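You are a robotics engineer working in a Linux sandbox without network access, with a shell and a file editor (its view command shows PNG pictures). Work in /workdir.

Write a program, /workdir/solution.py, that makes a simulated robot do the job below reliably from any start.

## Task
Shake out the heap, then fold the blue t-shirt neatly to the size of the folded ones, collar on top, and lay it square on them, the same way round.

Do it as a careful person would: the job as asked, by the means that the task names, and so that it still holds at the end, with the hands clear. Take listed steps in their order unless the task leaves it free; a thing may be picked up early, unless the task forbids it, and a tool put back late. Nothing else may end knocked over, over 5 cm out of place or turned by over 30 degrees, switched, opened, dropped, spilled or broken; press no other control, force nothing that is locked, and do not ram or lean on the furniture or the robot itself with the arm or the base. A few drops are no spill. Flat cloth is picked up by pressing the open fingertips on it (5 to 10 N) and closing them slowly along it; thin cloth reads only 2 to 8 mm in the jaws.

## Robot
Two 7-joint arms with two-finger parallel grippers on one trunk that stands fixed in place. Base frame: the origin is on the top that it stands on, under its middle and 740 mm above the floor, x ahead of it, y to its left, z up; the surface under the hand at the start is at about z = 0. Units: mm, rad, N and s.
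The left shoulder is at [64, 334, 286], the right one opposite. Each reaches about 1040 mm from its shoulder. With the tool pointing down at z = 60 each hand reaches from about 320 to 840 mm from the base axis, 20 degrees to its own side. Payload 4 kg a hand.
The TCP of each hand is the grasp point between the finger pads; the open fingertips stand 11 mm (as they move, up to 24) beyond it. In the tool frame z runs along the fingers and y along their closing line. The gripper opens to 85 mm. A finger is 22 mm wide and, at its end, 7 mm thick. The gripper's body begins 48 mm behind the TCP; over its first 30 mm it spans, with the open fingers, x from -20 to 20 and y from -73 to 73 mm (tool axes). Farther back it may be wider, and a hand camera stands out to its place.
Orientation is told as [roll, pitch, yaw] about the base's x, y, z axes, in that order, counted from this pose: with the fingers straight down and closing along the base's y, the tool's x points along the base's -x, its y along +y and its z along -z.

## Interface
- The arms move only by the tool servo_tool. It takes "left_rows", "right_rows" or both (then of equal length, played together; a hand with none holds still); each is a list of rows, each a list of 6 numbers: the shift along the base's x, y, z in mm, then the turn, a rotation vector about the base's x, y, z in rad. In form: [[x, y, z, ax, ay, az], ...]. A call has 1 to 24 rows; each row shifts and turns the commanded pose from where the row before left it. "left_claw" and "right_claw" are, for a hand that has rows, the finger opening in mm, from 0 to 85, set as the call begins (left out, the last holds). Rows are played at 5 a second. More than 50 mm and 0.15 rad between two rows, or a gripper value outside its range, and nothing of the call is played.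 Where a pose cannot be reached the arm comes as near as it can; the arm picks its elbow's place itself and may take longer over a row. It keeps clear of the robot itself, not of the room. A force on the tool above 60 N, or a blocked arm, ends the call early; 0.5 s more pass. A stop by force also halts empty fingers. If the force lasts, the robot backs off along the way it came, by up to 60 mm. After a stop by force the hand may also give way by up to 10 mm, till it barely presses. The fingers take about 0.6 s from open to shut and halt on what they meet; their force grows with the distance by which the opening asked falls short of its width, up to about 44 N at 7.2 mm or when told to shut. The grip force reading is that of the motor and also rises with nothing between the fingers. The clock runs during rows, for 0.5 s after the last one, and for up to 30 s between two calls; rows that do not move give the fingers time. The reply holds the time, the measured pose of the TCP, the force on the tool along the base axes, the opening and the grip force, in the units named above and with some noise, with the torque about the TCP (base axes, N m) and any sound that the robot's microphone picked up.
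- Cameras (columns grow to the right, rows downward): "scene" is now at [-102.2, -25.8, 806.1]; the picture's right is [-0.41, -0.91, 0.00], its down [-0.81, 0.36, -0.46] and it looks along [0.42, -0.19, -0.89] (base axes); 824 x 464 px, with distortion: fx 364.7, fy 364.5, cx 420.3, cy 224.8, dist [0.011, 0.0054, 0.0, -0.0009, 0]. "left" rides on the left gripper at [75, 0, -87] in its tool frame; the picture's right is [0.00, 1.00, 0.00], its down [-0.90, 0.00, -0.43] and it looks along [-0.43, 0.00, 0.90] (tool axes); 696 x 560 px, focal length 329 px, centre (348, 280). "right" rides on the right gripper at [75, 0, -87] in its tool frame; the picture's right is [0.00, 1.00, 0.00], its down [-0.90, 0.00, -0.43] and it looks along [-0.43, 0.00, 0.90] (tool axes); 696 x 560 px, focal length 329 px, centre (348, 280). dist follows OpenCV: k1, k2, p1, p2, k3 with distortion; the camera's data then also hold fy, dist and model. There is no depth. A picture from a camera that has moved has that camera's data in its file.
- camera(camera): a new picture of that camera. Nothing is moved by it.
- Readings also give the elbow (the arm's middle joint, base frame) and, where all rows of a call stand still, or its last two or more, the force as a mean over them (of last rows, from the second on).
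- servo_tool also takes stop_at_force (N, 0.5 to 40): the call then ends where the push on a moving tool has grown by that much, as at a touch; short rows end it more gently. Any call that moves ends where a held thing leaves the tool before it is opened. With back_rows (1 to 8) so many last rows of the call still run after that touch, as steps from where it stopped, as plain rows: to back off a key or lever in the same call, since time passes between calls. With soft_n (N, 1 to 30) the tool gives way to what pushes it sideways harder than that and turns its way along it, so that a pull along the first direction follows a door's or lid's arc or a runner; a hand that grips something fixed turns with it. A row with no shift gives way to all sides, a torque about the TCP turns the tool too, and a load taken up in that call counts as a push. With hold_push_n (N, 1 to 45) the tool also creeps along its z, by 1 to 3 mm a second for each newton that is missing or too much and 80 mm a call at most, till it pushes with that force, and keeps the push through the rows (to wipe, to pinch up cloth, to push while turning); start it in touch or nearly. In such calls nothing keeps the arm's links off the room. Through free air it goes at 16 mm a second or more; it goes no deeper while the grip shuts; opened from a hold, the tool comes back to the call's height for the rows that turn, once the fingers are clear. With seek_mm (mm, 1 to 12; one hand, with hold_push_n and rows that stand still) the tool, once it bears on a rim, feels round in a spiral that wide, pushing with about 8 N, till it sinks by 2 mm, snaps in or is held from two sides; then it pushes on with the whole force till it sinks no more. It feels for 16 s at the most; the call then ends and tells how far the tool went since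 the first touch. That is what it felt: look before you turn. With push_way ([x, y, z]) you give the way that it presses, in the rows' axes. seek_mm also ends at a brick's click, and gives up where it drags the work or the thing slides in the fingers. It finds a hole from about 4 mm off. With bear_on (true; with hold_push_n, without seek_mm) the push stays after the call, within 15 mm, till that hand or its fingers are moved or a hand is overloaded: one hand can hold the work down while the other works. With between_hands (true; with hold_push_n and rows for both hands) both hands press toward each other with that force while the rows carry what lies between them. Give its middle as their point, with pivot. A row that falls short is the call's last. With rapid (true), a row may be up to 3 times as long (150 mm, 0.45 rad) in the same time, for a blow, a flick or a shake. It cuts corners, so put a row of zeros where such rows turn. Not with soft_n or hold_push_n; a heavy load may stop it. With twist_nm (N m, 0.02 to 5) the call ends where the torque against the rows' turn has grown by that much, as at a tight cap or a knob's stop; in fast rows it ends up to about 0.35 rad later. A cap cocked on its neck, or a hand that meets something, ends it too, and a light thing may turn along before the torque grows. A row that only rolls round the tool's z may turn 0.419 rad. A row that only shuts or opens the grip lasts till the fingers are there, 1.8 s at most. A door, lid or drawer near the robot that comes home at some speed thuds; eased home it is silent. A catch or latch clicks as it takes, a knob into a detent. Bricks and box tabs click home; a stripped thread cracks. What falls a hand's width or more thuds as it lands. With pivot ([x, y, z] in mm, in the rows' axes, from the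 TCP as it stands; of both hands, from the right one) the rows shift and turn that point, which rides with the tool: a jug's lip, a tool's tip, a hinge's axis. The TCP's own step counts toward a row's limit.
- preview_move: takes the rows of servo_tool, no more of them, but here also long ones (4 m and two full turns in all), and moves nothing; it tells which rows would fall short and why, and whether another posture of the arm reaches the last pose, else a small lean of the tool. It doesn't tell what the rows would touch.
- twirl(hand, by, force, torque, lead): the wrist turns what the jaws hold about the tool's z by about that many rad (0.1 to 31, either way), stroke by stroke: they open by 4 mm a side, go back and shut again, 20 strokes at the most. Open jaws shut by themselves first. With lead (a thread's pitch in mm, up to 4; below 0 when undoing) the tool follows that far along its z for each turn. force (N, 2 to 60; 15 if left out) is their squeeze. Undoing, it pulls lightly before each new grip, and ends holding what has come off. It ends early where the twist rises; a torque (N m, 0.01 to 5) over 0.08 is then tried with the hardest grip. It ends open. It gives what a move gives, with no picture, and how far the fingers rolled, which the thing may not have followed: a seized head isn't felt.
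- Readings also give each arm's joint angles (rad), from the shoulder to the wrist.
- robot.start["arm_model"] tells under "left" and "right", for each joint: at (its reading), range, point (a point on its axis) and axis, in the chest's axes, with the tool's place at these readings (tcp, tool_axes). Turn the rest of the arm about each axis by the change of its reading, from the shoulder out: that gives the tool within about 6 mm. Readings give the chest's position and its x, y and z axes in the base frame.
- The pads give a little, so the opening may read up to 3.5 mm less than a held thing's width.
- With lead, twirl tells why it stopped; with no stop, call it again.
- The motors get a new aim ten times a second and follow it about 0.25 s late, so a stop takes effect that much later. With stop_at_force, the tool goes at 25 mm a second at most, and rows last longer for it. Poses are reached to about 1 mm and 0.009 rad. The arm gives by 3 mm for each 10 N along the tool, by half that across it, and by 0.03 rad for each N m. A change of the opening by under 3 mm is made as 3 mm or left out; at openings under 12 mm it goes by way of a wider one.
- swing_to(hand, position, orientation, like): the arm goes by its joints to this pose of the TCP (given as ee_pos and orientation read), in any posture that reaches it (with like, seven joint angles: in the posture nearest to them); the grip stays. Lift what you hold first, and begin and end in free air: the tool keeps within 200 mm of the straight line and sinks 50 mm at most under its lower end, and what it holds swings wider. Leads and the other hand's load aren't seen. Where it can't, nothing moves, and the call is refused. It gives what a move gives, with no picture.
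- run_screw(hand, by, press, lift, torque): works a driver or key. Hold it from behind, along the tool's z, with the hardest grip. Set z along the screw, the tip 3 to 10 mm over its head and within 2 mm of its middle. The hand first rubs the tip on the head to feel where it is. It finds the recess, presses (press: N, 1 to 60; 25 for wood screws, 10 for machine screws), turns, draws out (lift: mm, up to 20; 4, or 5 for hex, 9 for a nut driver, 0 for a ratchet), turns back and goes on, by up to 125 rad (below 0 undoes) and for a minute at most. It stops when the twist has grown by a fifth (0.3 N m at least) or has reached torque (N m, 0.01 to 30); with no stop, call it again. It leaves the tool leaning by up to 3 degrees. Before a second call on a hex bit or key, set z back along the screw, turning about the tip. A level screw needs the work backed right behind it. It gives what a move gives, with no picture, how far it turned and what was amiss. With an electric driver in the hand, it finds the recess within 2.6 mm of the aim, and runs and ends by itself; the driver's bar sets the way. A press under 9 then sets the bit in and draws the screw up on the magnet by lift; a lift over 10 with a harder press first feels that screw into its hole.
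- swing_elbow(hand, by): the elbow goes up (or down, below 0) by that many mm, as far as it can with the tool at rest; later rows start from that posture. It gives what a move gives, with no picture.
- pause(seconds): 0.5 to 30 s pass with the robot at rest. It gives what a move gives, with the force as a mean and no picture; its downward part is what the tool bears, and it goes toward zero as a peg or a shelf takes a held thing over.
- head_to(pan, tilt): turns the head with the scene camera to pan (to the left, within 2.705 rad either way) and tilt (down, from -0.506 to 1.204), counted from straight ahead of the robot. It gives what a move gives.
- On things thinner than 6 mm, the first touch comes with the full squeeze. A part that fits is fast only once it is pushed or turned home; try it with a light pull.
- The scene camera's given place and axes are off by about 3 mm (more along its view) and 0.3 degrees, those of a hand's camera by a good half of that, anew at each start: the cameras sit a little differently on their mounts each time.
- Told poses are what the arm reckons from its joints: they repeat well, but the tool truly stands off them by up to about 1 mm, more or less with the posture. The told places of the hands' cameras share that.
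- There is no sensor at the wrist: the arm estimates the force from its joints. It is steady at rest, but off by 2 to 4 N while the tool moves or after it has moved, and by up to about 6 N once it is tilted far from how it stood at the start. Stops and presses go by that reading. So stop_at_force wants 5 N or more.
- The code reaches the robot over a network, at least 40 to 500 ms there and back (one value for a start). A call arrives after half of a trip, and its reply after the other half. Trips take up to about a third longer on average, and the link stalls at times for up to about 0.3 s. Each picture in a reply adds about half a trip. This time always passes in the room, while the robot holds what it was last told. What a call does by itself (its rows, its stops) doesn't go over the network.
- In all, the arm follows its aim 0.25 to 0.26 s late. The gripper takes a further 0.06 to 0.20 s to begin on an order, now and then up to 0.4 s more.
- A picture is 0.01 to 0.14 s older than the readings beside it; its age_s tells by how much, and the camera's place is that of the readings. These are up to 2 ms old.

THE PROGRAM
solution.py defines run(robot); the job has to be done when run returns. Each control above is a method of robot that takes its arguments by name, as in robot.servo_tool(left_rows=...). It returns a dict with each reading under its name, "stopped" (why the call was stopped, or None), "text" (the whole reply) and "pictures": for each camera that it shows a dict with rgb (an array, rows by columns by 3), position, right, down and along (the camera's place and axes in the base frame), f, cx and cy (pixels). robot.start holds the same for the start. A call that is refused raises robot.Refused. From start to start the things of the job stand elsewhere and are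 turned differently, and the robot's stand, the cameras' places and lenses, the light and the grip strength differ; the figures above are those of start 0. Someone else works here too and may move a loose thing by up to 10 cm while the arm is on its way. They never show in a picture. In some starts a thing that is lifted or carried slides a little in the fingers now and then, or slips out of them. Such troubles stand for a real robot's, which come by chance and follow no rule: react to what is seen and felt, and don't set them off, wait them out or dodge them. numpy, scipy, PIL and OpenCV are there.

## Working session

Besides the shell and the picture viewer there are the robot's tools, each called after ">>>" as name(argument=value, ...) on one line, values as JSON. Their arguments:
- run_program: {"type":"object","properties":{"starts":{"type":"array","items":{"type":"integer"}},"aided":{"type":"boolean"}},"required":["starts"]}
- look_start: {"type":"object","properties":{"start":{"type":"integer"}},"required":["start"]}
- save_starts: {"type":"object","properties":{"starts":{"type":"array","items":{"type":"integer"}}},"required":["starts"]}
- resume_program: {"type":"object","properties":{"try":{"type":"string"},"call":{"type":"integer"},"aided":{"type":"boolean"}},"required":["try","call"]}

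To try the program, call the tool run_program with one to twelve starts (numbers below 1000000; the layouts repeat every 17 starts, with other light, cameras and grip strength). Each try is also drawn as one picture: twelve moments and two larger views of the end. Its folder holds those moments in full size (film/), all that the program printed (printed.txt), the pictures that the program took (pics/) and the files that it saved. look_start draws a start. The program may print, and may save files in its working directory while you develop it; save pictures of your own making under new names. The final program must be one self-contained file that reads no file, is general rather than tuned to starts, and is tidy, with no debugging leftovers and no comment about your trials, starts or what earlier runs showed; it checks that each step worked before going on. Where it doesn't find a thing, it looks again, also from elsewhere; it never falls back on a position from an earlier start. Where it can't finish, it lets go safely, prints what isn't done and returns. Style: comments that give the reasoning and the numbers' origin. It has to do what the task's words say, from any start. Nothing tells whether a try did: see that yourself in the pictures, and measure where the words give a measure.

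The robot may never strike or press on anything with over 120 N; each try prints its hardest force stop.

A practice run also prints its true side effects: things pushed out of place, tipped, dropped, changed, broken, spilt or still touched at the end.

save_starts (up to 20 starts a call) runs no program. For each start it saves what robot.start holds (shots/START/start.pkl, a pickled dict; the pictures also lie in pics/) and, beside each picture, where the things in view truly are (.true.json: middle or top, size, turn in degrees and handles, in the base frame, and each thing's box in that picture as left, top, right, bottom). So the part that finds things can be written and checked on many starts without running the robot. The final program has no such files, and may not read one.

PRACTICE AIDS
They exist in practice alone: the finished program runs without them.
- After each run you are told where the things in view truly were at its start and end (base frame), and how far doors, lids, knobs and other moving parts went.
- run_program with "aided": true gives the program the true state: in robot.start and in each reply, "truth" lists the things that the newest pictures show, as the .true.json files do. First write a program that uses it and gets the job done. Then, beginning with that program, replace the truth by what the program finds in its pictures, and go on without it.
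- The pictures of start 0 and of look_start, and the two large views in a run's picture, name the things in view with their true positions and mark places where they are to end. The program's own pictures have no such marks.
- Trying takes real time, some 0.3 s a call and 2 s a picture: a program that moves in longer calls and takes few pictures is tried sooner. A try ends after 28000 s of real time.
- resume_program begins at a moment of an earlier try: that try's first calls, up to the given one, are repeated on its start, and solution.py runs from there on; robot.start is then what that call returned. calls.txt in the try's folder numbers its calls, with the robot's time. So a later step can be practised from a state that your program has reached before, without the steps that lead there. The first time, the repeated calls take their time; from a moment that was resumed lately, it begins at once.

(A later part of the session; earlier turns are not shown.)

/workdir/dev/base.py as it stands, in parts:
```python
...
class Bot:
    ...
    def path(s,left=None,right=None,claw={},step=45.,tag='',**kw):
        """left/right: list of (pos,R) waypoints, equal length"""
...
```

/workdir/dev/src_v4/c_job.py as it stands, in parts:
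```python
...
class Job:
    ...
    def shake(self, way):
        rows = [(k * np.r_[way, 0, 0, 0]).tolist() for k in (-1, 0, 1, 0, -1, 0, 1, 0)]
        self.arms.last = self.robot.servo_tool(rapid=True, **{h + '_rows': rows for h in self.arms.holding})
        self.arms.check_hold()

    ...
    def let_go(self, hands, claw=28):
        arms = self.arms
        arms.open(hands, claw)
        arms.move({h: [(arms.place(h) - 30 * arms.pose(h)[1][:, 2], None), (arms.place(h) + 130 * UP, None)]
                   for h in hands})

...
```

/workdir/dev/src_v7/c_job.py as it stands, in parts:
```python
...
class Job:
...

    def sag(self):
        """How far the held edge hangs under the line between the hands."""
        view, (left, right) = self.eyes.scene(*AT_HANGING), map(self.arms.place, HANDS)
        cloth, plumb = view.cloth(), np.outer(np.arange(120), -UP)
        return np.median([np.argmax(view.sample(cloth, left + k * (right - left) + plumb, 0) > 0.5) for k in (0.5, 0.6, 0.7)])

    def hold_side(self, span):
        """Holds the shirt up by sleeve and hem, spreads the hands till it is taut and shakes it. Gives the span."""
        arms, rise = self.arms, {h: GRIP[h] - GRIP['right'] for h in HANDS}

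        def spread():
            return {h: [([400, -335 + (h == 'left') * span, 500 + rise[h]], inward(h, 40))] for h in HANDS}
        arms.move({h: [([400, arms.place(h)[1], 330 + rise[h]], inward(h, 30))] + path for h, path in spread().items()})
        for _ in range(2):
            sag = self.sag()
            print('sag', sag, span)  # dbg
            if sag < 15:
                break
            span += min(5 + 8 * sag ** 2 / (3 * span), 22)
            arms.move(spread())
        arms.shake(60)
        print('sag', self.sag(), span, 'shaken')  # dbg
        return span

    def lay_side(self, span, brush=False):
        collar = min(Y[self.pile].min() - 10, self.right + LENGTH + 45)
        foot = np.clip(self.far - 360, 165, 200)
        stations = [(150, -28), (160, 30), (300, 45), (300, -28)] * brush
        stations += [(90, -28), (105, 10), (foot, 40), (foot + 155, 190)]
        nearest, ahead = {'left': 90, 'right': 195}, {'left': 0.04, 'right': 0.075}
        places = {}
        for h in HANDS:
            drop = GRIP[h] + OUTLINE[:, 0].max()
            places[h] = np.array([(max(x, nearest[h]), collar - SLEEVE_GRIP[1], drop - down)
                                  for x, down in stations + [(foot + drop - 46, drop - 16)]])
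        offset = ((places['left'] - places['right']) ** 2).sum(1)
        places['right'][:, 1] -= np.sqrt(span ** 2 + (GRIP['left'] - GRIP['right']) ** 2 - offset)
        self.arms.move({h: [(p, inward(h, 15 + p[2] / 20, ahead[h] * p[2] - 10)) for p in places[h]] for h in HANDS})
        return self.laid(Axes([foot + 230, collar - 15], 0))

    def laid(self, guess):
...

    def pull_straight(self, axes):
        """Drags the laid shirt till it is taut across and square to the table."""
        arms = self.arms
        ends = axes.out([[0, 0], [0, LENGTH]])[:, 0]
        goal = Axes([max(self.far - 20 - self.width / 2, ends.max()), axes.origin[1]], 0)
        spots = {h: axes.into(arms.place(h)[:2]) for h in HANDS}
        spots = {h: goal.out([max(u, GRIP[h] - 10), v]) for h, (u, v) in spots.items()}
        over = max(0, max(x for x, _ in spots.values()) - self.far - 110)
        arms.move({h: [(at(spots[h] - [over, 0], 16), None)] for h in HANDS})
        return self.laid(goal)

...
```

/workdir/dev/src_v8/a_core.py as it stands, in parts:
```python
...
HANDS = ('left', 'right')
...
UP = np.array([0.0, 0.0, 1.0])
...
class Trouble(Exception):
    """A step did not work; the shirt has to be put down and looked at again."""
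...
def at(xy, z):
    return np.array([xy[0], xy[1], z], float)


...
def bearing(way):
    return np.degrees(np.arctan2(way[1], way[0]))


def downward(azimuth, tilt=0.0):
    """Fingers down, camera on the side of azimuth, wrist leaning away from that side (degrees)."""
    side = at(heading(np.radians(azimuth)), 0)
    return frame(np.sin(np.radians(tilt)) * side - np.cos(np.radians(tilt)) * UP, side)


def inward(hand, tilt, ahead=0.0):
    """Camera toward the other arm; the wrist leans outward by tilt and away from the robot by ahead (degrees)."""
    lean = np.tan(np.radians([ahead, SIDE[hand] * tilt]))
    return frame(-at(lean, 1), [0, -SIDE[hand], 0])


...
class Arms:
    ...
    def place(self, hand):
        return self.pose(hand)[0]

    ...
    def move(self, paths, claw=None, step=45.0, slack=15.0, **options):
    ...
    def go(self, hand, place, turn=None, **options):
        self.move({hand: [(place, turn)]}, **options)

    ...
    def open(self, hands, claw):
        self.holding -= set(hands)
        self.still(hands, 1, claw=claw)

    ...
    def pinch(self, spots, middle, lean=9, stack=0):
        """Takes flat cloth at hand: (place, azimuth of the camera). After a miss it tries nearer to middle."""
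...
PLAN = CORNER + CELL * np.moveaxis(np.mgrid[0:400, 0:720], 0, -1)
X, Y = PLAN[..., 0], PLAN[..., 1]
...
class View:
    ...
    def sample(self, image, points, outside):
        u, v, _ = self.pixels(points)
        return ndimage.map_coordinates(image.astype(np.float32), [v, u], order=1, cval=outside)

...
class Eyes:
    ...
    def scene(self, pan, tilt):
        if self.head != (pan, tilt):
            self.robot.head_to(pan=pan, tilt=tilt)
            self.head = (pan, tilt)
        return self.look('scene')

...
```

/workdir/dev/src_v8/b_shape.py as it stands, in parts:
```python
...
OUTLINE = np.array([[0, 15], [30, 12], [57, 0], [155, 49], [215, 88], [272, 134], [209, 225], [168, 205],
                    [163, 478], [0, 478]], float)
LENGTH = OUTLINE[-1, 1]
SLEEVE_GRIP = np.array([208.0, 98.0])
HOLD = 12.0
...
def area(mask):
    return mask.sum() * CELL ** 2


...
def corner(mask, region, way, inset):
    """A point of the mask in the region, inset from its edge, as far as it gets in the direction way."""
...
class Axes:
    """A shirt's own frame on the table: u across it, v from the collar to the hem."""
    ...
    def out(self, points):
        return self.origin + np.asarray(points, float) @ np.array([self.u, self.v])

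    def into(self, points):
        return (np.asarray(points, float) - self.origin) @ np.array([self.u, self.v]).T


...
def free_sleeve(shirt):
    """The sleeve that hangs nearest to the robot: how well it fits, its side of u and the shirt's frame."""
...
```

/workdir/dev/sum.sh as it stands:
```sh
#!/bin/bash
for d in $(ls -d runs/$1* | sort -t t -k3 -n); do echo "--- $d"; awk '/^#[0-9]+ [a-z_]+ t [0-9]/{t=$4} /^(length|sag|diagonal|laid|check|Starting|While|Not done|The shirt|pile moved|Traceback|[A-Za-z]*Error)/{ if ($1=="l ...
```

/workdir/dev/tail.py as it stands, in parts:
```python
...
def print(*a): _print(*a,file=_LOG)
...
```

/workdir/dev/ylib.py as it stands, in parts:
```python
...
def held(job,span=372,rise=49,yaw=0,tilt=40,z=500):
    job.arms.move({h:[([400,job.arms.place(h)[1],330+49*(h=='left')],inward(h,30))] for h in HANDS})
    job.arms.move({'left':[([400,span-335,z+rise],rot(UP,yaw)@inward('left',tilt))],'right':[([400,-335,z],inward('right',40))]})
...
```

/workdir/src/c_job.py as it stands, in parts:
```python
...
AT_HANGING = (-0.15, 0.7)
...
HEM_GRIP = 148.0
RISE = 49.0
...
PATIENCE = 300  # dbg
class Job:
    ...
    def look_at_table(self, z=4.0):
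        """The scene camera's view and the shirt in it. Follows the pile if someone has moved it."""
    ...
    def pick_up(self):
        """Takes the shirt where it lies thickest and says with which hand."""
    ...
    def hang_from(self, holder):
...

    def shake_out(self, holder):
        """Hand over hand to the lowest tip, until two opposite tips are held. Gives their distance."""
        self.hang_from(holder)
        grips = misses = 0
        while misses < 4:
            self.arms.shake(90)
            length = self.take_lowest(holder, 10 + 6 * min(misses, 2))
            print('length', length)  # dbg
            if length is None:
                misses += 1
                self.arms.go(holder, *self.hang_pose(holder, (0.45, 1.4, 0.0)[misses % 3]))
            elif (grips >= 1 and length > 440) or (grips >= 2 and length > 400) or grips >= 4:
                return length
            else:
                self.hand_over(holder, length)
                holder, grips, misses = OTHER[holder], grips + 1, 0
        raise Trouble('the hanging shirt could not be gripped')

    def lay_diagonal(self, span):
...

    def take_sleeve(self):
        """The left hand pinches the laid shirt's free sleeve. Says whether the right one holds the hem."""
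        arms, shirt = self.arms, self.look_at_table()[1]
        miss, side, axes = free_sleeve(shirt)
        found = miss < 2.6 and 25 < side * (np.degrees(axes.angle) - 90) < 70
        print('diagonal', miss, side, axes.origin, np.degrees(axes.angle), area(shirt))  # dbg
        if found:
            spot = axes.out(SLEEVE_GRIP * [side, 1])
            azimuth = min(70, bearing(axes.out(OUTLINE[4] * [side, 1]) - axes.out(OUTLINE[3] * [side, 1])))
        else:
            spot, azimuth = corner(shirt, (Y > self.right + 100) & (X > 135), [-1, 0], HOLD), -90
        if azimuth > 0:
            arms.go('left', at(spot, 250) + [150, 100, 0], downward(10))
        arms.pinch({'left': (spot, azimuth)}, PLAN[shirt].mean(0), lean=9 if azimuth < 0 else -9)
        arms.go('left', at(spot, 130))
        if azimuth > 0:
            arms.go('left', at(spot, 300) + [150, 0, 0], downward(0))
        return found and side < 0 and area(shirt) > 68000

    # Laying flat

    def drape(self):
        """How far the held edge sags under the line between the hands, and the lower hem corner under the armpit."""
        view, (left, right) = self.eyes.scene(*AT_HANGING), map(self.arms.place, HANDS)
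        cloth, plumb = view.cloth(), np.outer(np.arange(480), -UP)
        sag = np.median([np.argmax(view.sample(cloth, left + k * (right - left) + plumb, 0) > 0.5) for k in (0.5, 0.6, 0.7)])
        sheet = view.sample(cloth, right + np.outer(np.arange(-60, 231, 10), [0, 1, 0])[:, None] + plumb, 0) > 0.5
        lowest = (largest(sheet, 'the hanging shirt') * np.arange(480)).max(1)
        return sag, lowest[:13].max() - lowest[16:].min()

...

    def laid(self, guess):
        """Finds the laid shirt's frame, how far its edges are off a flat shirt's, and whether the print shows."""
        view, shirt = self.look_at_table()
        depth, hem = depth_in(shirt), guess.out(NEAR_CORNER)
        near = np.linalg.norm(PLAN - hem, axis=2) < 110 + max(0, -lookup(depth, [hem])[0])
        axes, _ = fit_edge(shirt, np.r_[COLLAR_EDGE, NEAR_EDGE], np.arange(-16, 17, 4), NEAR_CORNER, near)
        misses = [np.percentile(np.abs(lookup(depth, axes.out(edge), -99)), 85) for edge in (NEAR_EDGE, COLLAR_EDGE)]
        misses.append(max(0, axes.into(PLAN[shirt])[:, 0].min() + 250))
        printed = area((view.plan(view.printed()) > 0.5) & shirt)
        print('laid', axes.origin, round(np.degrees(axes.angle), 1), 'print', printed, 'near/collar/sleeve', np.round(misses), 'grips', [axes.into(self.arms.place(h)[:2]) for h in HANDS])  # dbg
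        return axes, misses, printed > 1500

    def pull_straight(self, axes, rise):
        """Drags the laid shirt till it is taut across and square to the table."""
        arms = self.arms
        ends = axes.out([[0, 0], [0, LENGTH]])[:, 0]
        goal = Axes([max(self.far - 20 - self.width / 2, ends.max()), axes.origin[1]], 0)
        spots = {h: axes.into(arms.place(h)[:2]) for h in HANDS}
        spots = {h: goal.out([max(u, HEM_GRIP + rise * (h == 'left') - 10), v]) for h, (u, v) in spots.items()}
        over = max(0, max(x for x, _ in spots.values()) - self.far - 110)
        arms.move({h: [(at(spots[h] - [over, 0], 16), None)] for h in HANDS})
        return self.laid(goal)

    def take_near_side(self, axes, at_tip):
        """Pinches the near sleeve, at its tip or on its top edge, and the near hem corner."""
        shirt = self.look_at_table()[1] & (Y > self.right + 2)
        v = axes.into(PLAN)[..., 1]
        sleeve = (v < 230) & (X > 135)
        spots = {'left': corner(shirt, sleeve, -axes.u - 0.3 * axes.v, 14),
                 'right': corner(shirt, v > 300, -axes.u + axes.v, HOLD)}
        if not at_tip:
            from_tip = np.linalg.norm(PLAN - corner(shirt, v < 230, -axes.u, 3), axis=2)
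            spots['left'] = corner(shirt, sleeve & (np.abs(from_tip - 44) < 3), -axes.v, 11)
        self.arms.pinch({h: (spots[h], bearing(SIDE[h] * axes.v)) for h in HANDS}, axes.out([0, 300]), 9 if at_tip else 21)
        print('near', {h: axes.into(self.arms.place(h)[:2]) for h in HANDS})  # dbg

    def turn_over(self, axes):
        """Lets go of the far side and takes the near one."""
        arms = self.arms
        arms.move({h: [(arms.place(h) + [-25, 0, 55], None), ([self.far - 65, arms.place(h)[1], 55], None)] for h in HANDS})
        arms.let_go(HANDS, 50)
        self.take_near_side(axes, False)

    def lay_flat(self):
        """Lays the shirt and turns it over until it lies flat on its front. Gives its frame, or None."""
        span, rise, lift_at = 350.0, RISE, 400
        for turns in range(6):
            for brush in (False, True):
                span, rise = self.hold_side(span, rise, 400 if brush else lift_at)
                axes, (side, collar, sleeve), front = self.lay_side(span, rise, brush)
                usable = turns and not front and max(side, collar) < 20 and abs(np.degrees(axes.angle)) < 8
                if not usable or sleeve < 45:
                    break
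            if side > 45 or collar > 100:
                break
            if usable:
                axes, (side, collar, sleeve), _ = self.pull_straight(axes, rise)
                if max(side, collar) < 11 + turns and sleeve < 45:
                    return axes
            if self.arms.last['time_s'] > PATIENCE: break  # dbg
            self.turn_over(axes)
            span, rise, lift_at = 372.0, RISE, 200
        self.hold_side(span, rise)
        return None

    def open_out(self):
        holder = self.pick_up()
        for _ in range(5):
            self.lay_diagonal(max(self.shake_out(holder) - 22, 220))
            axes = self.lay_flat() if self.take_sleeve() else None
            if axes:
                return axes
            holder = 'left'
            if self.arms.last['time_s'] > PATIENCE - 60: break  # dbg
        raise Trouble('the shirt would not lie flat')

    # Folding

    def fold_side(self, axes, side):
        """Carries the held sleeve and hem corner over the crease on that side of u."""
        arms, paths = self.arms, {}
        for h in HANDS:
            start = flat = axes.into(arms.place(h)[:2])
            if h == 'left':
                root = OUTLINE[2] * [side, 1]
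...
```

```bash
cd /workdir && python3 - <<'E'
s=open('src/c_job.py').read()
a=s.index("    def drape(self):"); b=s.index("    def laid(self, guess):")
s=s[:a]+'''    def sag(self):
        """How far the held edge hangs under the line between the hands."""
        view, (left, right) = self.eyes.scene(*AT_HANGING), map(self.arms.place, HANDS)
        cloth, plumb = view.cloth(), np.outer(np.arange(120), -UP)
        return np.median([np.argmax(view.sample(cloth, left + k * (right - left) + plumb, 0) > 0.5) for k in (0.5, 0.6, 0.7)])

    def hold_side(self, span, twist):
        """Holds the shirt up by sleeve and hem, spreads the hands till it is taut and shakes it. Gives the span."""
        arms = self.arms

        def spread():
            return {'left': [([380, span - 335, 500 + RISE], downward(twist - 90, 8))], 'right': [([380, -335, 500], inward('right', 25))]}
        arms.move({h: [([380, arms.place(h)[1], path[0][0][2] - 170], inward(h, 20))] + path for h, path in spread().items()})
        for _ in range(3):
            sag = self.sag()
            print('sag', sag, span)  # dbg
            if sag < 20:
                break
            span += min(3 + 2 * sag ** 2 / span, 25)
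            arms.move(spread())
        arms.shake(60)
        print('sag', self.sag(), span)  # dbg
        return span

    def lay_side(self, span, twist, brush):
        collar = min(Y[self.pile].min() - 10, self.right + LENGTH + 45)
        foot = np.clip(self.far - 360, 165, 200)
        stations = [(150, -28), (160, 30), (300, 45), (300, -28)] * brush
        stations += [(90, -28), (105, 10), (foot, 40), (foot + 155, 190), (foot + 245, 300)]
        nearest, places = {'left': 90, 'right': 195}, {}
        for h in HANDS:
            drop = HEM_GRIP + RISE * (h == 'left') + OUTLINE[:, 0].max()
            places[h] = np.array([(max(x, nearest[h]), collar - SLEEVE_GRIP[1], drop - down)
                                  for x, down in stations + [(foot + drop - 46, drop - 16)]])
        offset = ((places['left'] - places['right']) ** 2).sum(1)
        places['right'][:, 1] -= np.sqrt(span ** 2 + RISE ** 2 - offset)
        paths = {'left': [(p, downward(twist - 90, 8)) for p in places['left'][:-1]],
                 'right': [(p, inward('right', 20)) for p in places['right'][:-1]]}
        self.arms.move({h: paths[h] + [(places[h][-1], inward(h, 16, -9))] for h in HANDS})
        return self.laid(Axes([foot + 230, collar - 15], 0))

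'''+s[b:]
s=s.replace("def pull_straight(self, axes, rise):","def pull_straight(self, axes):").replace("HEM_GRIP + rise * (h == 'left') - 10","HEM_GRIP + RISE * (h == 'left') - 10")
s=s.replace("""            from_tip = np.linalg.norm(PLAN - corner(shirt, v < 230, -axes.u, 3), axis=2)
            spots['left'] = corner(shirt, sleeve & (np.abs(from_tip - 44) < 3), -axes.v, 11)
""","""            tip = corner(shirt, v < 230, -axes.u - 0.3 * axes.v, 3)
            back = np.clip(np.linalg.norm(axes.into(tip) - OUTLINE[2] * [-1, 1]) - 195, 18, 44)
            print('tip', axes.into(tip), back)  # dbg
            spots['left'] = corner(shirt, sleeve & (np.abs(np.linalg.norm(PLAN - tip, axis=2) - back) < 3), -axes.v, 11)
""")
a=s.index("    def turn_over(self, axes):"); b=s.index("    # Folding")
s=s[:a]+'''    def turn_over(self, axes):
        """Lets go of the far side and takes the near one. Gives a span at which that is sure to be slack."""
        arms = self.arms
        arms.move({h: [(arms.place(h) + [-25, 0, 55], None), ([self.far - 65, arms.place(h)[1], 55], None)] for h in HANDS})
        arms.let_go(HANDS, 50)
        self.take_near_side(axes, False)
        return min(np.linalg.norm(arms.place('left') - arms.place('right')), 368.0)

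    def lay_flat(self):
        """Lays the shirt and turns it over until it lies flat on its front. Gives its frame, or None."""
        span = 350.0
        for turns in range(5):
            for twist, brush in ((25, False), (45, True)):
                span = self.hold_side(span, twist)
                axes, (side, collar, sleeve), front = self.lay_side(span, twist, brush)
                ready = turns and not front and side < 20 and abs(np.degrees(axes.angle)) < 8
                if side > 45 or (sleeve < 40 and not (ready and collar > 16)):
                    break
            if ready and collar < 20:
                axes, (side, collar, sleeve), _ = self.pull_straight(axes)
                if max(side, collar) < 12 + turns and sleeve < 45:
                    return axes
            if side > 45 or collar > 100 or turns - front >= 3:
                break
            if self.arms.last['time_s'] > PATIENCE: break  # dbg
            span = self.turn_over(axes)
        self.hold_side(span, 0)
        return None

    def open_out(self):
        holder, at_sleeve = self.pick_up(), False
        for _ in range(5):
            self.lay_diagonal(self.shake_out(holder, at_sleeve))
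            holder, (at_sleeve, at_hem) = 'left', self.take_sleeve()
            if at_sleeve and at_hem:
                axes, at_sleeve = self.lay_flat(), False
                if axes:
                    return axes
            if self.arms.last['time_s'] > PATIENCE - 60: break  # dbg
        raise Trouble('the shirt would not lie flat')

'''+s[b:]
s=s.replace('''    def shake_out(self, holder):
        """Hand over hand to the lowest tip, until two opposite tips are held. Gives their distance."""
        self.hang_from(holder)
        grips = misses = 0
''','''    def shake_out(self, holder, at_sleeve):
        """Hand over hand to the lowest tip, until two opposite tips are held. Gives the span to hold them at."""
        self.hang_from(holder)
        grips = misses = 0
''').replace('''            elif (grips >= 1 and length > 440) or (grips >= 2 and length > 400) or grips >= 4:
                return length
''','''            elif at_sleeve and grips == 0 and length > 440:
                return length - 12
            elif (grips >= 1 and length > 440) or (grips >= 2 and length > 400) or grips >= 4:
                return max(length - 22, 220)
''')
a=s.index("    def take_sleeve(self):"); b=s.index("    # Laying flat")
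print(s[a:b])
s=s[:a]+'''    def take_sleeve(self):
        """The left hand pinches the laid shirt's free sleeve. Says whether it has that alone, and the right one the hem."""
        arms, shirt = self.arms, self.look_at_table()[1]
        miss, side, axes = free_sleeve(shirt)
        found = miss < 2.6 and 25 < side * (np.degrees(axes.angle) - 90) < 70
        print('diagonal', miss, side, axes.origin, np.degrees(axes.angle), area(shirt))  # dbg
        if found:
            spot, azimuth = axes.out(SLEEVE_GRIP * [side, 1]), bearing(axes.v)
        else:
            spot, azimuth = corner(shirt, (Y > self.right + 100) & (X > 135), [-1, 0], HOLD), -90
        if azimuth > 0:
            arms.go('left', at(spot, 250) + [150, 100, 0], downward(10))
        arms.pinch({'left': (spot, azimuth)}, PLAN[shirt].mean(0), lean=21 if azimuth < 0 else -9)
        arms.go('left', at(spot, 130))
        if azimuth > 0:
            arms.go('left', at(spot, 300) + [150, 0, 0], downward(0))
        return found and arms.last['left_opening'] < 5.5, side < 0 and area(shirt) > 68000

'''+s[b:]
open('src/c_job.py','w').write(s)
E
grep -h -A12 "^diagonal" runs/033*/log.txt runs/029*/log.txt runs/028*/log.txt | awk '/^diagonal/{printf "\n%s ",$0} /^      l /{for(i=1;i<=NF;i++) if($i=="op") printf "%s ",$(i+1)}' | sed 's/\.[0-9]\{3,\}//g' | cut -c1-100
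```

```text
    def take_sleeve(self):
        """The left hand pinches the laid shirt's free sleeve. Says whether the right one holds the hem."""
        arms, shirt = self.arms, self.look_at_table()[1]
        miss, side, axes = free_sleeve(shirt)
        found = miss < 2.6 and 25 < side * (np.degrees(axes.angle) - 90) < 70
        print('diagonal', miss, side, axes.origin, np.degrees(axes.angle), area(shirt))  # dbg
        if found:
            spot = axes.out(SLEEVE_GRIP * [side, 1])
            azimuth = min(70, bearing(axes.out(OUTLINE[4] * [side, 1]) - axes.out(OUTLINE[3] * [side, 1])))
        else:
            spot, azimuth = corner(shirt, (Y > self.right + 100) & (X > 135), [-1, 0], HOLD), -90
        if azimuth > 0:
            arms.go('left', at(spot, 250) + [150, 100, 0], downward(10))
        arms.pinch({'left': (spot, azimuth)}, PLAN[shirt].mean(0), lean=9 if azimuth < 0 else -9)
        arms.go('left', at(spot, 130))
        if azimuth > 0:
            arms.go('left', at(spot, 300) + [150, 0, 0], downward(0))
        return found and side < 0 and area(shirt) > 68000



diagonal 2 -1 [321.4  36.4] 47 67800.0 32.3 32.3 4.1 4.1 
diagonal 3 1 [ 317.1 -293.2] 133 80872.0 32.3 32.3 3.7 3.1 
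diagonal 4 1 [ 369.6 -343. ] 141 75220.0 32.3 32.3 3.7 3.1 3.1 
diagonal 0 -1 [342.6 -44.5] 41 82812.0 32.4 32.4 4.8 4.4 0.0 
diagonal 1 -1 [363.6 -18.4] 30 86548.0 32.0 32.0 3.6 3.6 3.6 
diagonal 1 -1 [242.7 -26. ] 52 101992.0 31.9 31.9 2.3 2.3 2.3 
diagonal 1 -1 [323.6   5.9] 38 96608.0 32.5 32.5 3.1 3.1 3.1 
diagonal 1 -1 [302.9 -38.2] 50 93076.0 31.6 31.6 2.4 2.4 2.4 
diagonal 1 -1 [331.9  38.1] 39 86912.0 32.3 32.3 2.0 2.0 2.0 
diagonal 2 1 [ 287.8 -369.6] 129 82368.0 32.1 32.4 4.1 4.1 
diagonal 0 -1 [282.9 -20.6] 51 79440.0 32.4 32.7 2.4 2.4 2.4 
diagonal 1 -1 [256.8  19.9] 53 83880.0 31.6 31.6 2.7 2.7 2.7 
diagonal 1 -1 [321.5 -14.5] 42 95092.0 31.9 31.9 2.9 2.9 2.9 
diagonal 1 1 [ 298.8 -345.7] 143 113788.0 50.1 31.9 31.9 2.0 2.0 2.0 
diagonal 0 -1 [313.3   5.4] 37 90464.0 31.6 31.9 3.9 3.6 3.6 
diagonal 0 -1 [266.1 -15.6] 44 105164.0 32.0 32.0 2.9 2.9 2.9 
diagonal 0 -1 [284.1 -22.8] 44 105688.0 32.1 32.1 2.7 2.7 2.7 
diagonal 1 1 [ 268.3 -303. ] 136 109660.0 49.9 32.0 32.0 4.0 3.5 3.5 
diagonal 1 -1 [356.3  52.3] 32 88100.0 32.3 32.8 2.9 2.9 2.9 
diagonal 1 -1 [339.4 -32.8] 43 85012.0 31.6 31.6 6.4 6.1 0.0 
diagonal 1 -1 [298.4 -33.3] 43 88900.0 31.9 32.5 3.2 3.2 3.2 
diagonal 1 -1 [310.3 -28. ] 46 90564.0 32.4 32.9 2.4 2.4 2.4 
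diagonal 2 1 [ 259.5 -321.5] 132 104832.0 32.0 32.0 2.8 2.8 
diagonal 0 -1 [337.1  -8.3] 39 89280.0 32.5 32.5 2.0 2.0 2.0 
diagonal 1 -1 [308.7 -21. ] 55 78968.0 32.3 32.3 2.4 2.4 2.4 
diagonal 1 -1 [281.1 -26.7] 46 106536.0 31.8 31.8 2.2 1.9 1.9 
diagonal 5 -1 [470.   50.7] 16 71272.0 31.5 32.0 4.8 4.4 
diagonal 1 -1 [470.2  58.5] 13 85744.0 32.0 32.4 3.2 3.2 
diagonal 1 1 [ 482.2 -320. ] 163 65308.0 32.4 32.4 2.3 2.3 2.3 
diagonal 0 -1 [259.9 -37.4] 45 109916.0 31.9 31.9 2.3 2.3 2.3 
diagonal 1 -1 [285.2 -16.9] 44 107664.0 31.9 31.9 3.1 3.1 3.1 
diagonal 1 -1 [274.2 -76.6] 46 103588.0 32.5 32.5 3.2 2.0 2.0 
diagonal 0 -1 [260.1 -21.2] 48 114620.0 32.4 32.4 2.4 2.4 2.4 
diagonal 2 1 [ 350.8 -355.4] 144 88088.0 50.1 31.9 31.9 2.5 2.5 2.5 
diagonal 0 -1 [312.5   3.7] 35 102500.0 31.9 31.9 3.9 3.9 3.6 
diagonal 1 -1 [317.9 -26.6] 46 93864.0 32.0 32.0 5.2 3.2 3.2 
diagonal 1 1 [ 400.3 -349.6] 151 70176.0 50.0 31.8 32.6 1.9 1.9 1.9 
diagonal 1 -1 [269.   -8.5] 39 107880.0 31.8 31.8 2.2 2.2 2.2 
diagonal 0 -1 [268.7 -48.4] 47 106052.0 31.5 31.5 3.0 2.7 2.7 
diagonal 1 -1 [267.5 -16.4] 50 107128.0 31.9 31.9 1.9 1.9 1.9 
diagonal 1 1 [ 403.1 -366. ] 149 67840.0 50.4 31.6 31.9 3.1 1.9 1.9 
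diagonal 2 1 [ 326.2 -361.1] 139 105716.0 49.6 31.6 31.9 4.8 2.4 2.4 
diagonal 1 -1 [343.2 -48.2] 43 78276.0 31.5 31.9 4.0 4.0 0.0 
diagonal 1 -1 [296.  -52.6] 46 89256.0 31.9 32.5 3.2 3.2 3.2 
diagonal 1 -1 [250.5  -0.4] 52 113980.0 32.0 32.0 2.7 2.7 2.7 
diagonal 1 -1 [267.3 -12.2] 42 115332.0 31.6 32.0 2.4 2.4 2.4 
diagonal 1 -1 [340.5  83.3] 40 61000.0 32.5 32.5 2.4 2.4 
diagonal 0 -1 [289.1  37.4] 42 80320.0 32.5 32.5 2.8 2.8 2.8 
diagonal 0 -1 [263.1 -18.7] 44 116412.0 31.8 31.8 2.2 2.2 2.2 
diagonal 0 -1 [336.5  25.7] 37 86356.0 32.0 32.4 4.7 4.3 4.3 
diagonal 1 -1 [332.3   5.9] 41 87628.0 32.3 32.3 2.7 2.7 2.7 
diagonal 1 1 [ 303.9 -344.1] 140 85444.0 49.9 31.9 32.5 4.1 3.5 3.5 
diagonal 2 -1 [235.9  18.5] 54 90268.0 31.6 31.9 2.9 2.9 
diagonal 1 -1 [297.9   0.8] 40 76476.0 31.6 32.5 4.1 4.1 3.5 
```

```bash
cd /workdir && ls && ls dev src && wc -l src/*.py && cat src/a_core.py
```

```text
dev
pics
runs
shots
solution.py
src
start0
dev:
b.sh
base.py
build.py
crop.py
droop.py
dry.py
e1.py
e2.py
e3.py
e4.py
e5.py
e6.py
e7.py
e8.py
e9.py
expo.py
f1.py
f2.py
fake.py
flare.py
flip2.py
flip3.py
flips.py
geo.py
hang.py
hangs.py
hv.py
kin.py
load.py
pick.py
piles.py
res.sh
sag.py
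seq.py
seq2.py
show.py
src_v1
src_v2
src_v3
src_v4
src_v5
src_v6
src_v7
src_v8
stages.txt
sum.sh
tail.py
top.py
var.py
x1.py
x2.py
x3.py
x4.py
x5.py
x6.py
x7.py
xlib.py
y1.py
y2.py
ylib.py

src:
a_core.py
b_shape.py
c_job.py
  354 src/a_core.py
  138 src/b_shape.py
  482 src/c_job.py
  974 total
import cv2
import numpy as np
from scipy import ndimage, optimize
from scipy.spatial.transform import Rotation

HANDS = ('left', 'right')
OTHER = {'left': 'right', 'right': 'left'}
SIDE = {'left': 1.0, 'right': -1.0}
UP = np.array([0.0, 0.0, 1.0])
LEVEL_TOOL = np.diag([-1.0, 1.0, -1.0])
ELBOW_UP = [-0.5, 0.5, -0.5, 1.5, -0.3, 1.3, 1.6]
EMPTY = 0.6
TIP = 24.0
HAND_CAMERA = np.array([75.0, 0.0, -87.0 - TIP])


class Trouble(Exception):
    """A step did not work; the shirt has to be put down and looked at again."""


def unit(v):
    v = np.asarray(v, float)
    return v / np.linalg.norm(v)


def at(xy, z):
    return np.array([xy[0], xy[1], z], float)


def frame(fingers, camera):
    z = unit(fingers)
    x = unit(np.asarray(camera, float) - z * np.dot(camera, z))
    return np.stack([x, np.cross(z, x), z], 1)


def heading(angle):
    return np.array([np.cos(angle), np.sin(angle)])


def bearing(way):
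    return np.degrees(np.arctan2(way[1], way[0]))


def downward(azimuth, tilt=0.0):
    """Fingers down, camera on the side of azimuth, wrist leaning away from that side (degrees)."""
    side = at(heading(np.radians(azimuth)), 0)
    return frame(np.sin(np.radians(tilt)) * side - np.cos(np.radians(tilt)) * UP, side)


def inward(hand, tilt, ahead=0.0):
    """Camera toward the other arm; the wrist leans outward by tilt and away from the robot by ahead (degrees)."""
    lean = np.tan(np.radians([ahead, SIDE[hand] * tilt]))
    return frame(-at(lean, 1), [0, -SIDE[hand], 0])


def between(a, b):
    return np.r_[b[0] - a[0], Rotation.from_matrix(b[1] @ a[1].T).as_rotvec()]


def tcp(pose):
    return pose[0] - TIP * pose[1][:, 2], pose[1]


def subdivide(paths, step, turn=0.13):
    """Cuts the hands' paths into equally many rows. A pose without an orientation keeps the one before."""
    lines = {hand: path[:1] for hand, path in paths.items()}
    for poses in list(zip(*paths.values()))[1:]:
        legs = {}
        for hand, (p, r) in zip(paths, poses):
            legs[hand] = between(lines[hand][-1], (np.asarray(p, float), lines[hand][-1][1] if r is None else r))
        count = max(max(np.linalg.norm(d[:3]) / step, np.linalg.norm(d[3:]) / turn) for d in legs.values())
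        count = max(1, int(np.ceil(count)))
        for hand, leg in legs.items():
            p, r = lines[hand][-1]
            lines[hand] += [(p + k * leg[:3], Rotation.from_rotvec(k * leg[3:]).as_matrix() @ r)
                            for k in np.arange(1, count + 1) / count]
    return lines


def lean_table():
    angle, around = np.meshgrid(np.radians(np.arange(0, 80, 1.5)), np.radians(np.arange(0, 360, 15)), indexing='ij')
    return Rotation.from_rotvec((angle[..., None] * np.dstack([np.cos(around), np.sin(around), 0 * around])).reshape(-1, 3))


LEANS = lean_table().as_matrix()


class Arms:
    def __init__(self, robot):
        self.robot = robot
        self.last = robot.start
        self.aim = {h: self.pose(h) for h in HANDS}
        self.holding = set()
        model = robot.start['arm_model']
        self.shoulder = {h: np.add(model[h]['point'][1], robot.start['chest position']) for h in HANDS}
        chain = model['left']['point'][1::2] + [model['left']['tcp']]
        self.links = np.linalg.norm(np.diff(chain, axis=0), axis=1) + [0, 0, TIP]

    def pose(self, hand):
        turn = Rotation.from_euler('xyz', self.last[hand + '_orientation']).as_matrix() @ LEVEL_TOOL
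        return self.last[hand + '_ee_pos'] + TIP * turn[:, 2], turn

    def place(self, hand):
        return self.pose(hand)[0]

    def has_cloth(self, hand):
        return self.last[hand + '_opening'] > EMPTY

    def check_hold(self):
        empty = {hand for hand in self.holding if not self.has_cloth(hand)}
        self.holding -= empty
        if empty:
            raise Trouble(f'the cloth left the {" and the ".join(empty)} hand')

    def reachable(self, hand, place, turns):
        """The first of these orientations in which the arm gets to the place with its elbow up."""
        upper, fore, tool = self.links
        fingers = turns[:, :, 2]
        line = place - tool * fingers - self.shoulder[hand]
        reach = np.linalg.norm(line, axis=1, keepdims=True)
        along = line / reach
        up = UP - along * along[:, 2:]
        up /= np.linalg.norm(up, axis=1, keepdims=True)
        part = (reach ** 2 + upper ** 2 - fore ** 2) / (2 * reach)
        forearm = (line - part * along - np.sqrt(np.maximum(upper ** 2 - part ** 2, 0)) * up) / fore
        fits = (reach[:, 0] > 295) & (reach[:, 0] < 705) & ((forearm * fingers).sum(1) > np.cos(1.88))
        if not fits.any():
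            raise Trouble(f'{place.round()} is out of the {hand} arm\'s reach')
        return turns[np.argmax(fits)]

    def commanded(self, hand):
        (p, r), (q, s) = self.pose(hand), self.aim[hand]
        near = np.linalg.norm(p - q) < 5 and Rotation.from_matrix(r @ s.T).magnitude() < 0.03
        return (q, s) if near else (p, r)

    def move(self, paths, claw=None, step=45.0, slack=15.0, **options):
        poses = subdivide({h: [self.commanded(h)] + path for h, path in paths.items()}, step)
        poses = {h: line[:1] + [(p, self.reachable(h, p, r @ LEANS)) for p, r in line[1:]] for h, line in poses.items()}
        poses = subdivide(poses, step + 1, 0.148)
        if claw is not None:
            options.update({hand + '_claw': claw for hand in paths})
        for first in range(0, len(next(iter(poses.values()))) - 1, 24):
            parts = {h: line[first:first + 25] for h, line in poses.items()}
            rows = {h + '_rows': [between(tcp(a), tcp(b)).tolist() for a, b in zip(part, part[1:])]
                    for h, part in parts.items()}
            self.last = self.robot.servo_tool(**rows, **options)
            self.aim.update({h: part[-1] for h, part in parts.items()})
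            if self.last['stopped']:
                raise Trouble(f'a move was stopped: {self.last["stopped"]}')
            self.check_hold()
            for hand in paths:
                if np.linalg.norm(self.place(hand) - self.aim[hand][0]) > slack:
                    raise Trouble(f'the {hand} hand fell short of {self.aim[hand][0].round()}')

    def go(self, hand, place, turn=None, **options):
        self.move({hand: [(place, turn)]}, **options)

    def still(self, hands, count, claw=None, **options):
        options.update({hand + '_rows': [[0.0] * 6] * count for hand in hands})
        if claw is not None:
            options.update({hand + '_claw': claw for hand in hands})
        self.last = self.robot.servo_tool(**options)

    def close(self, hand):
        self.still([hand], 1, claw=0)
        if self.has_cloth(hand):
            self.holding.add(hand)
        return hand in self.holding

    def open(self, hands, claw):
        self.holding -= set(hands)
        self.still(hands, 1, claw=claw)

    def upright(self, hand, spot, azimuth, lean):
        """How to stand over a spot with both fingertips level and the camera about at azimuth (degrees)."""
        options = sorted(((yaw, tilt) for yaw in range(-90, 91, 15) for tilt in range(-45, 46, 3)),
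                         key=lambda o: abs(o[0]) + abs(o[1] - lean))
        turns = np.array([downward(azimuth + yaw, tilt) for yaw, tilt in options])
        return self.reachable(hand, at(spot, 3), turns)

    def pinch(self, spots, middle, lean=9, stack=0):
        """Takes flat cloth at hand: (place, azimuth of the camera). After a miss it tries nearer to middle."""
        spots = dict(spots)
        for claw, push in ((32, 6), (40, 8), (48, 10)):
            turns = {h: self.upright(h, p, azimuth, lean) for h, (p, azimuth) in spots.items()}
            low = {h: stack + 3 + 11 * abs(turn[2, 0]) for h, turn in turns.items()}
            self.move({h: [(at(p, low[h] + z), turns[h]) for z in (80, 32, 14, 0)] for h, (p, _) in spots.items()}, claw=claw)
            self.still(spots, 3, hold_push_n=push, push_way=[0, 0, -1])
            self.still(spots, 3, claw=0, hold_push_n=push, push_way=[0, 0, -1])
            self.holding |= {h for h in spots if self.last[h + '_opening'] > 1.5}
            spots = {h: (p + 7 * unit(middle - p), azimuth) for h, (p, azimuth) in spots.items() if h not in self.holding}
            if not spots:
                return
            self.open(spots, claw)
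            self.move({h: [(self.place(h) + 60 * UP, None)] for h in spots})
        raise Trouble('the cloth could not be pinched')

    def shake(self, mm):
        rows = [[0, 0, k * mm, 0, 0, 0] for k in (-1, 0, 1, 0, -1, 0, 1, 0)]
        self.last = self.robot.servo_tool(rapid=True, **{hand + '_rows': rows for hand in self.holding})
        self.check_hold()

    def let_go(self, hands, claw=28):
        self.open(hands, claw)
        self.move({h: [(self.place(h) - 30 * self.pose(h)[1][:, 2], None), (self.place(h) + 130 * UP, None)]
                   for h in hands})

    def swing(self, hand, place, turn):
        turn = self.reachable(hand, place, turn @ LEANS)
        angles = Rotation.from_matrix(turn @ LEVEL_TOOL).as_euler('xyz')
        try:
            self.last = self.robot.swing_to(hand=hand, position=tcp((place, turn))[0].tolist(),
                                            orientation=angles.tolist(), like=ELBOW_UP)
            self.aim[hand] = (np.asarray(place, float), turn)
        except self.robot.Refused:
            self.go(hand, place, turn)


def disc(radius):
    return cv2.getStructuringElement(cv2.MORPH_ELLIPSE, (2 * radius + 1, 2 * radius + 1))


def opened(mask, radius):
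    return cv2.morphologyEx(mask.astype(np.uint8), cv2.MORPH_OPEN, disc(radius)) > 0


def closed(mask, radius):
    return cv2.morphologyEx(mask.astype(np.uint8), cv2.MORPH_CLOSE, disc(radius)) > 0


def blobs(mask, least):
    labels, count = ndimage.label(mask)
    sizes = np.bincount(labels.ravel())[1:]
    return [labels == k + 1 for k in np.argsort(-sizes) if sizes[k] >= least]


def largest(mask, name):
    found = blobs(mask, 1000)
    if not found:
        raise Trouble(f'{name} is not seen')
    return found[0]


SHIRT_STEP = np.array([0.18, 0.355])
CELL = 2.0
CORNER = np.array([-60.0, -640.0])
PLAN = CORNER + CELL * np.moveaxis(np.mgrid[0:400, 0:720], 0, -1)
X, Y = PLAN[..., 0], PLAN[..., 1]


def lookup(plan, points, outside=0.0):
    cells = np.moveaxis((np.asarray(points) - CORNER) / CELL, -1, 0)
    return ndimage.map_coordinates(plan.astype(np.float32), cells, order=1, cval=outside)


def grown(mask, mm):
    return ndimage.distance_transform_edt(~mask) * CELL <= mm


class View:
    def __init__(self, picture, table_hue=None, shift=(0, 0)):
        self.picture = picture
        self.origin = picture['position'] + at(shift, 0)
        self.axes = np.array([picture['right'], picture['down'], picture['along']], float)
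        light = np.log(cv2.GaussianBlur(picture['rgb'].astype(np.float32), (0, 0), 1.0) + 4)
        self.light = light.mean(2)
        self.clipped = light > np.log(250)
        self.hue = np.stack([light[..., 1] - light[..., 0], light[..., 2] - light[..., 1]], -1)
        if table_hue is not None:
            self.shade(table_hue)

    def shade(self, table_hue):
        green, blue = np.moveaxis(self.hue - table_hue.astype(np.float32), -1, 0)
        self.blue = np.minimum(green + blue - SHIRT_STEP.sum() / 2, np.minimum(green + 0.04, blue - 0.1) * 2)
        glare = self.hue.sum(2) - max(table_hue.sum(), 0) - 0.15
        self.blue = np.where(self.clipped[..., 1] | self.clipped[..., 2], glare, self.blue)
        self.table = (np.abs(green) < 0.11) & (np.abs(blue) < 0.12)

    def pixels(self, points):
        p = self.picture
        x, y, depth = np.moveaxis((points - self.origin) @ self.axes.T, -1, 0)
        x, y = x / np.maximum(depth, 1.0), y / np.maximum(depth, 1.0)
        if p.get('dist') is not None:
            k1, k2, p1, p2, k3 = p['dist']
            r = np.minimum(x * x + y * y, 4.0)
            x, y = x * k + 2 * p1 * x * y + p2 * (r + 2 * x * x), y * k + p1 * (r + 2 * y * y) + 2 * p2 * x * y
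        u = np.where(depth > 1, p['cx'] + p['f'] * x, -1e4)
        return u, p['cy'] + p.get('fy', p['f']) * y, depth

    def sample(self, image, points, outside):
        u, v, _ = self.pixels(points)
        return ndimage.map_coordinates(image.astype(np.float32), [v, u], order=1, cval=outside)

    def plan(self, image, z=0.0, outside=0.0):
        return self.sample(image, np.dstack([PLAN, np.full(X.shape, z)]), outside)

    def table_top(self):
        return largest(opened(self.plan(self.table) > 0.5, 3), 'the table')

    def cloth(self):
        return ndimage.binary_fill_holes(closed(opened(self.blue > 0, 1), 2))

    def hanging(self):
        """The cloth that comes into the picture from above."""
        cloth = self.cloth()
        top = np.zeros_like(cloth)
        top[:3] = cloth[:3]
        return ndimage.binary_propagation(top, mask=cloth)

    def off(self, mask, points):
        gap = self.sample(ndimage.distance_transform_edt(~mask), points, 1e3)
        return gap * self.pixels(points)[2] / self.picture['f']

    def printed(self):
        """The print: whatever is ringed by the shirt's blue and is lighter than it."""
        cloth = self.cloth()
        if not cloth.any():
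            return cloth
        return cloth & (self.blue < -0.05) & ((self.light > np.median(self.light[cloth]) + 0.15) | self.clipped[..., 0])


class Eyes:
    def __init__(self, robot):
        self.robot = robot
        self.table_hue = {}
        self.shift = {}
        self.head = None

    def look(self, camera):
        picture = self.robot.camera(camera=camera)['pictures'][camera]
        return View(picture, self.table_hue.get(camera), self.shift.get(camera, (0, 0)))

    def scene(self, pan, tilt):
        if self.head != (pan, tilt):
            self.robot.head_to(pan=pan, tilt=tilt)
            self.head = (pan, tilt)
        return self.look('scene')

    def calibrate(self, camera, view, table):
        u, v, _ = view.pixels(np.c_[PLAN[table], np.zeros(table.sum())])
        rows, columns = view.light.shape
        free = rows if camera == 'scene' else 0.55 * rows
        seen = (u >= 0) & (u < columns) & (v >= 0) & (v < free)
        pixels = v[seen].astype(int), u[seen].astype(int)
        hues, sound = view.hue[pixels], ~view.clipped[pixels].any(1)
        hues = hues[sound] if sound.mean() > 0.5 else hues[hues[:, 0] > -hues[:, 1] - 0.2]
        hue = np.median(hues, 0)
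        for _ in range(3):
            hue = np.median(hues[np.abs(hues - hue).max(1) < 0.12], 0)
        self.table_hue[camera] = hue
        view.shade(hue)
```

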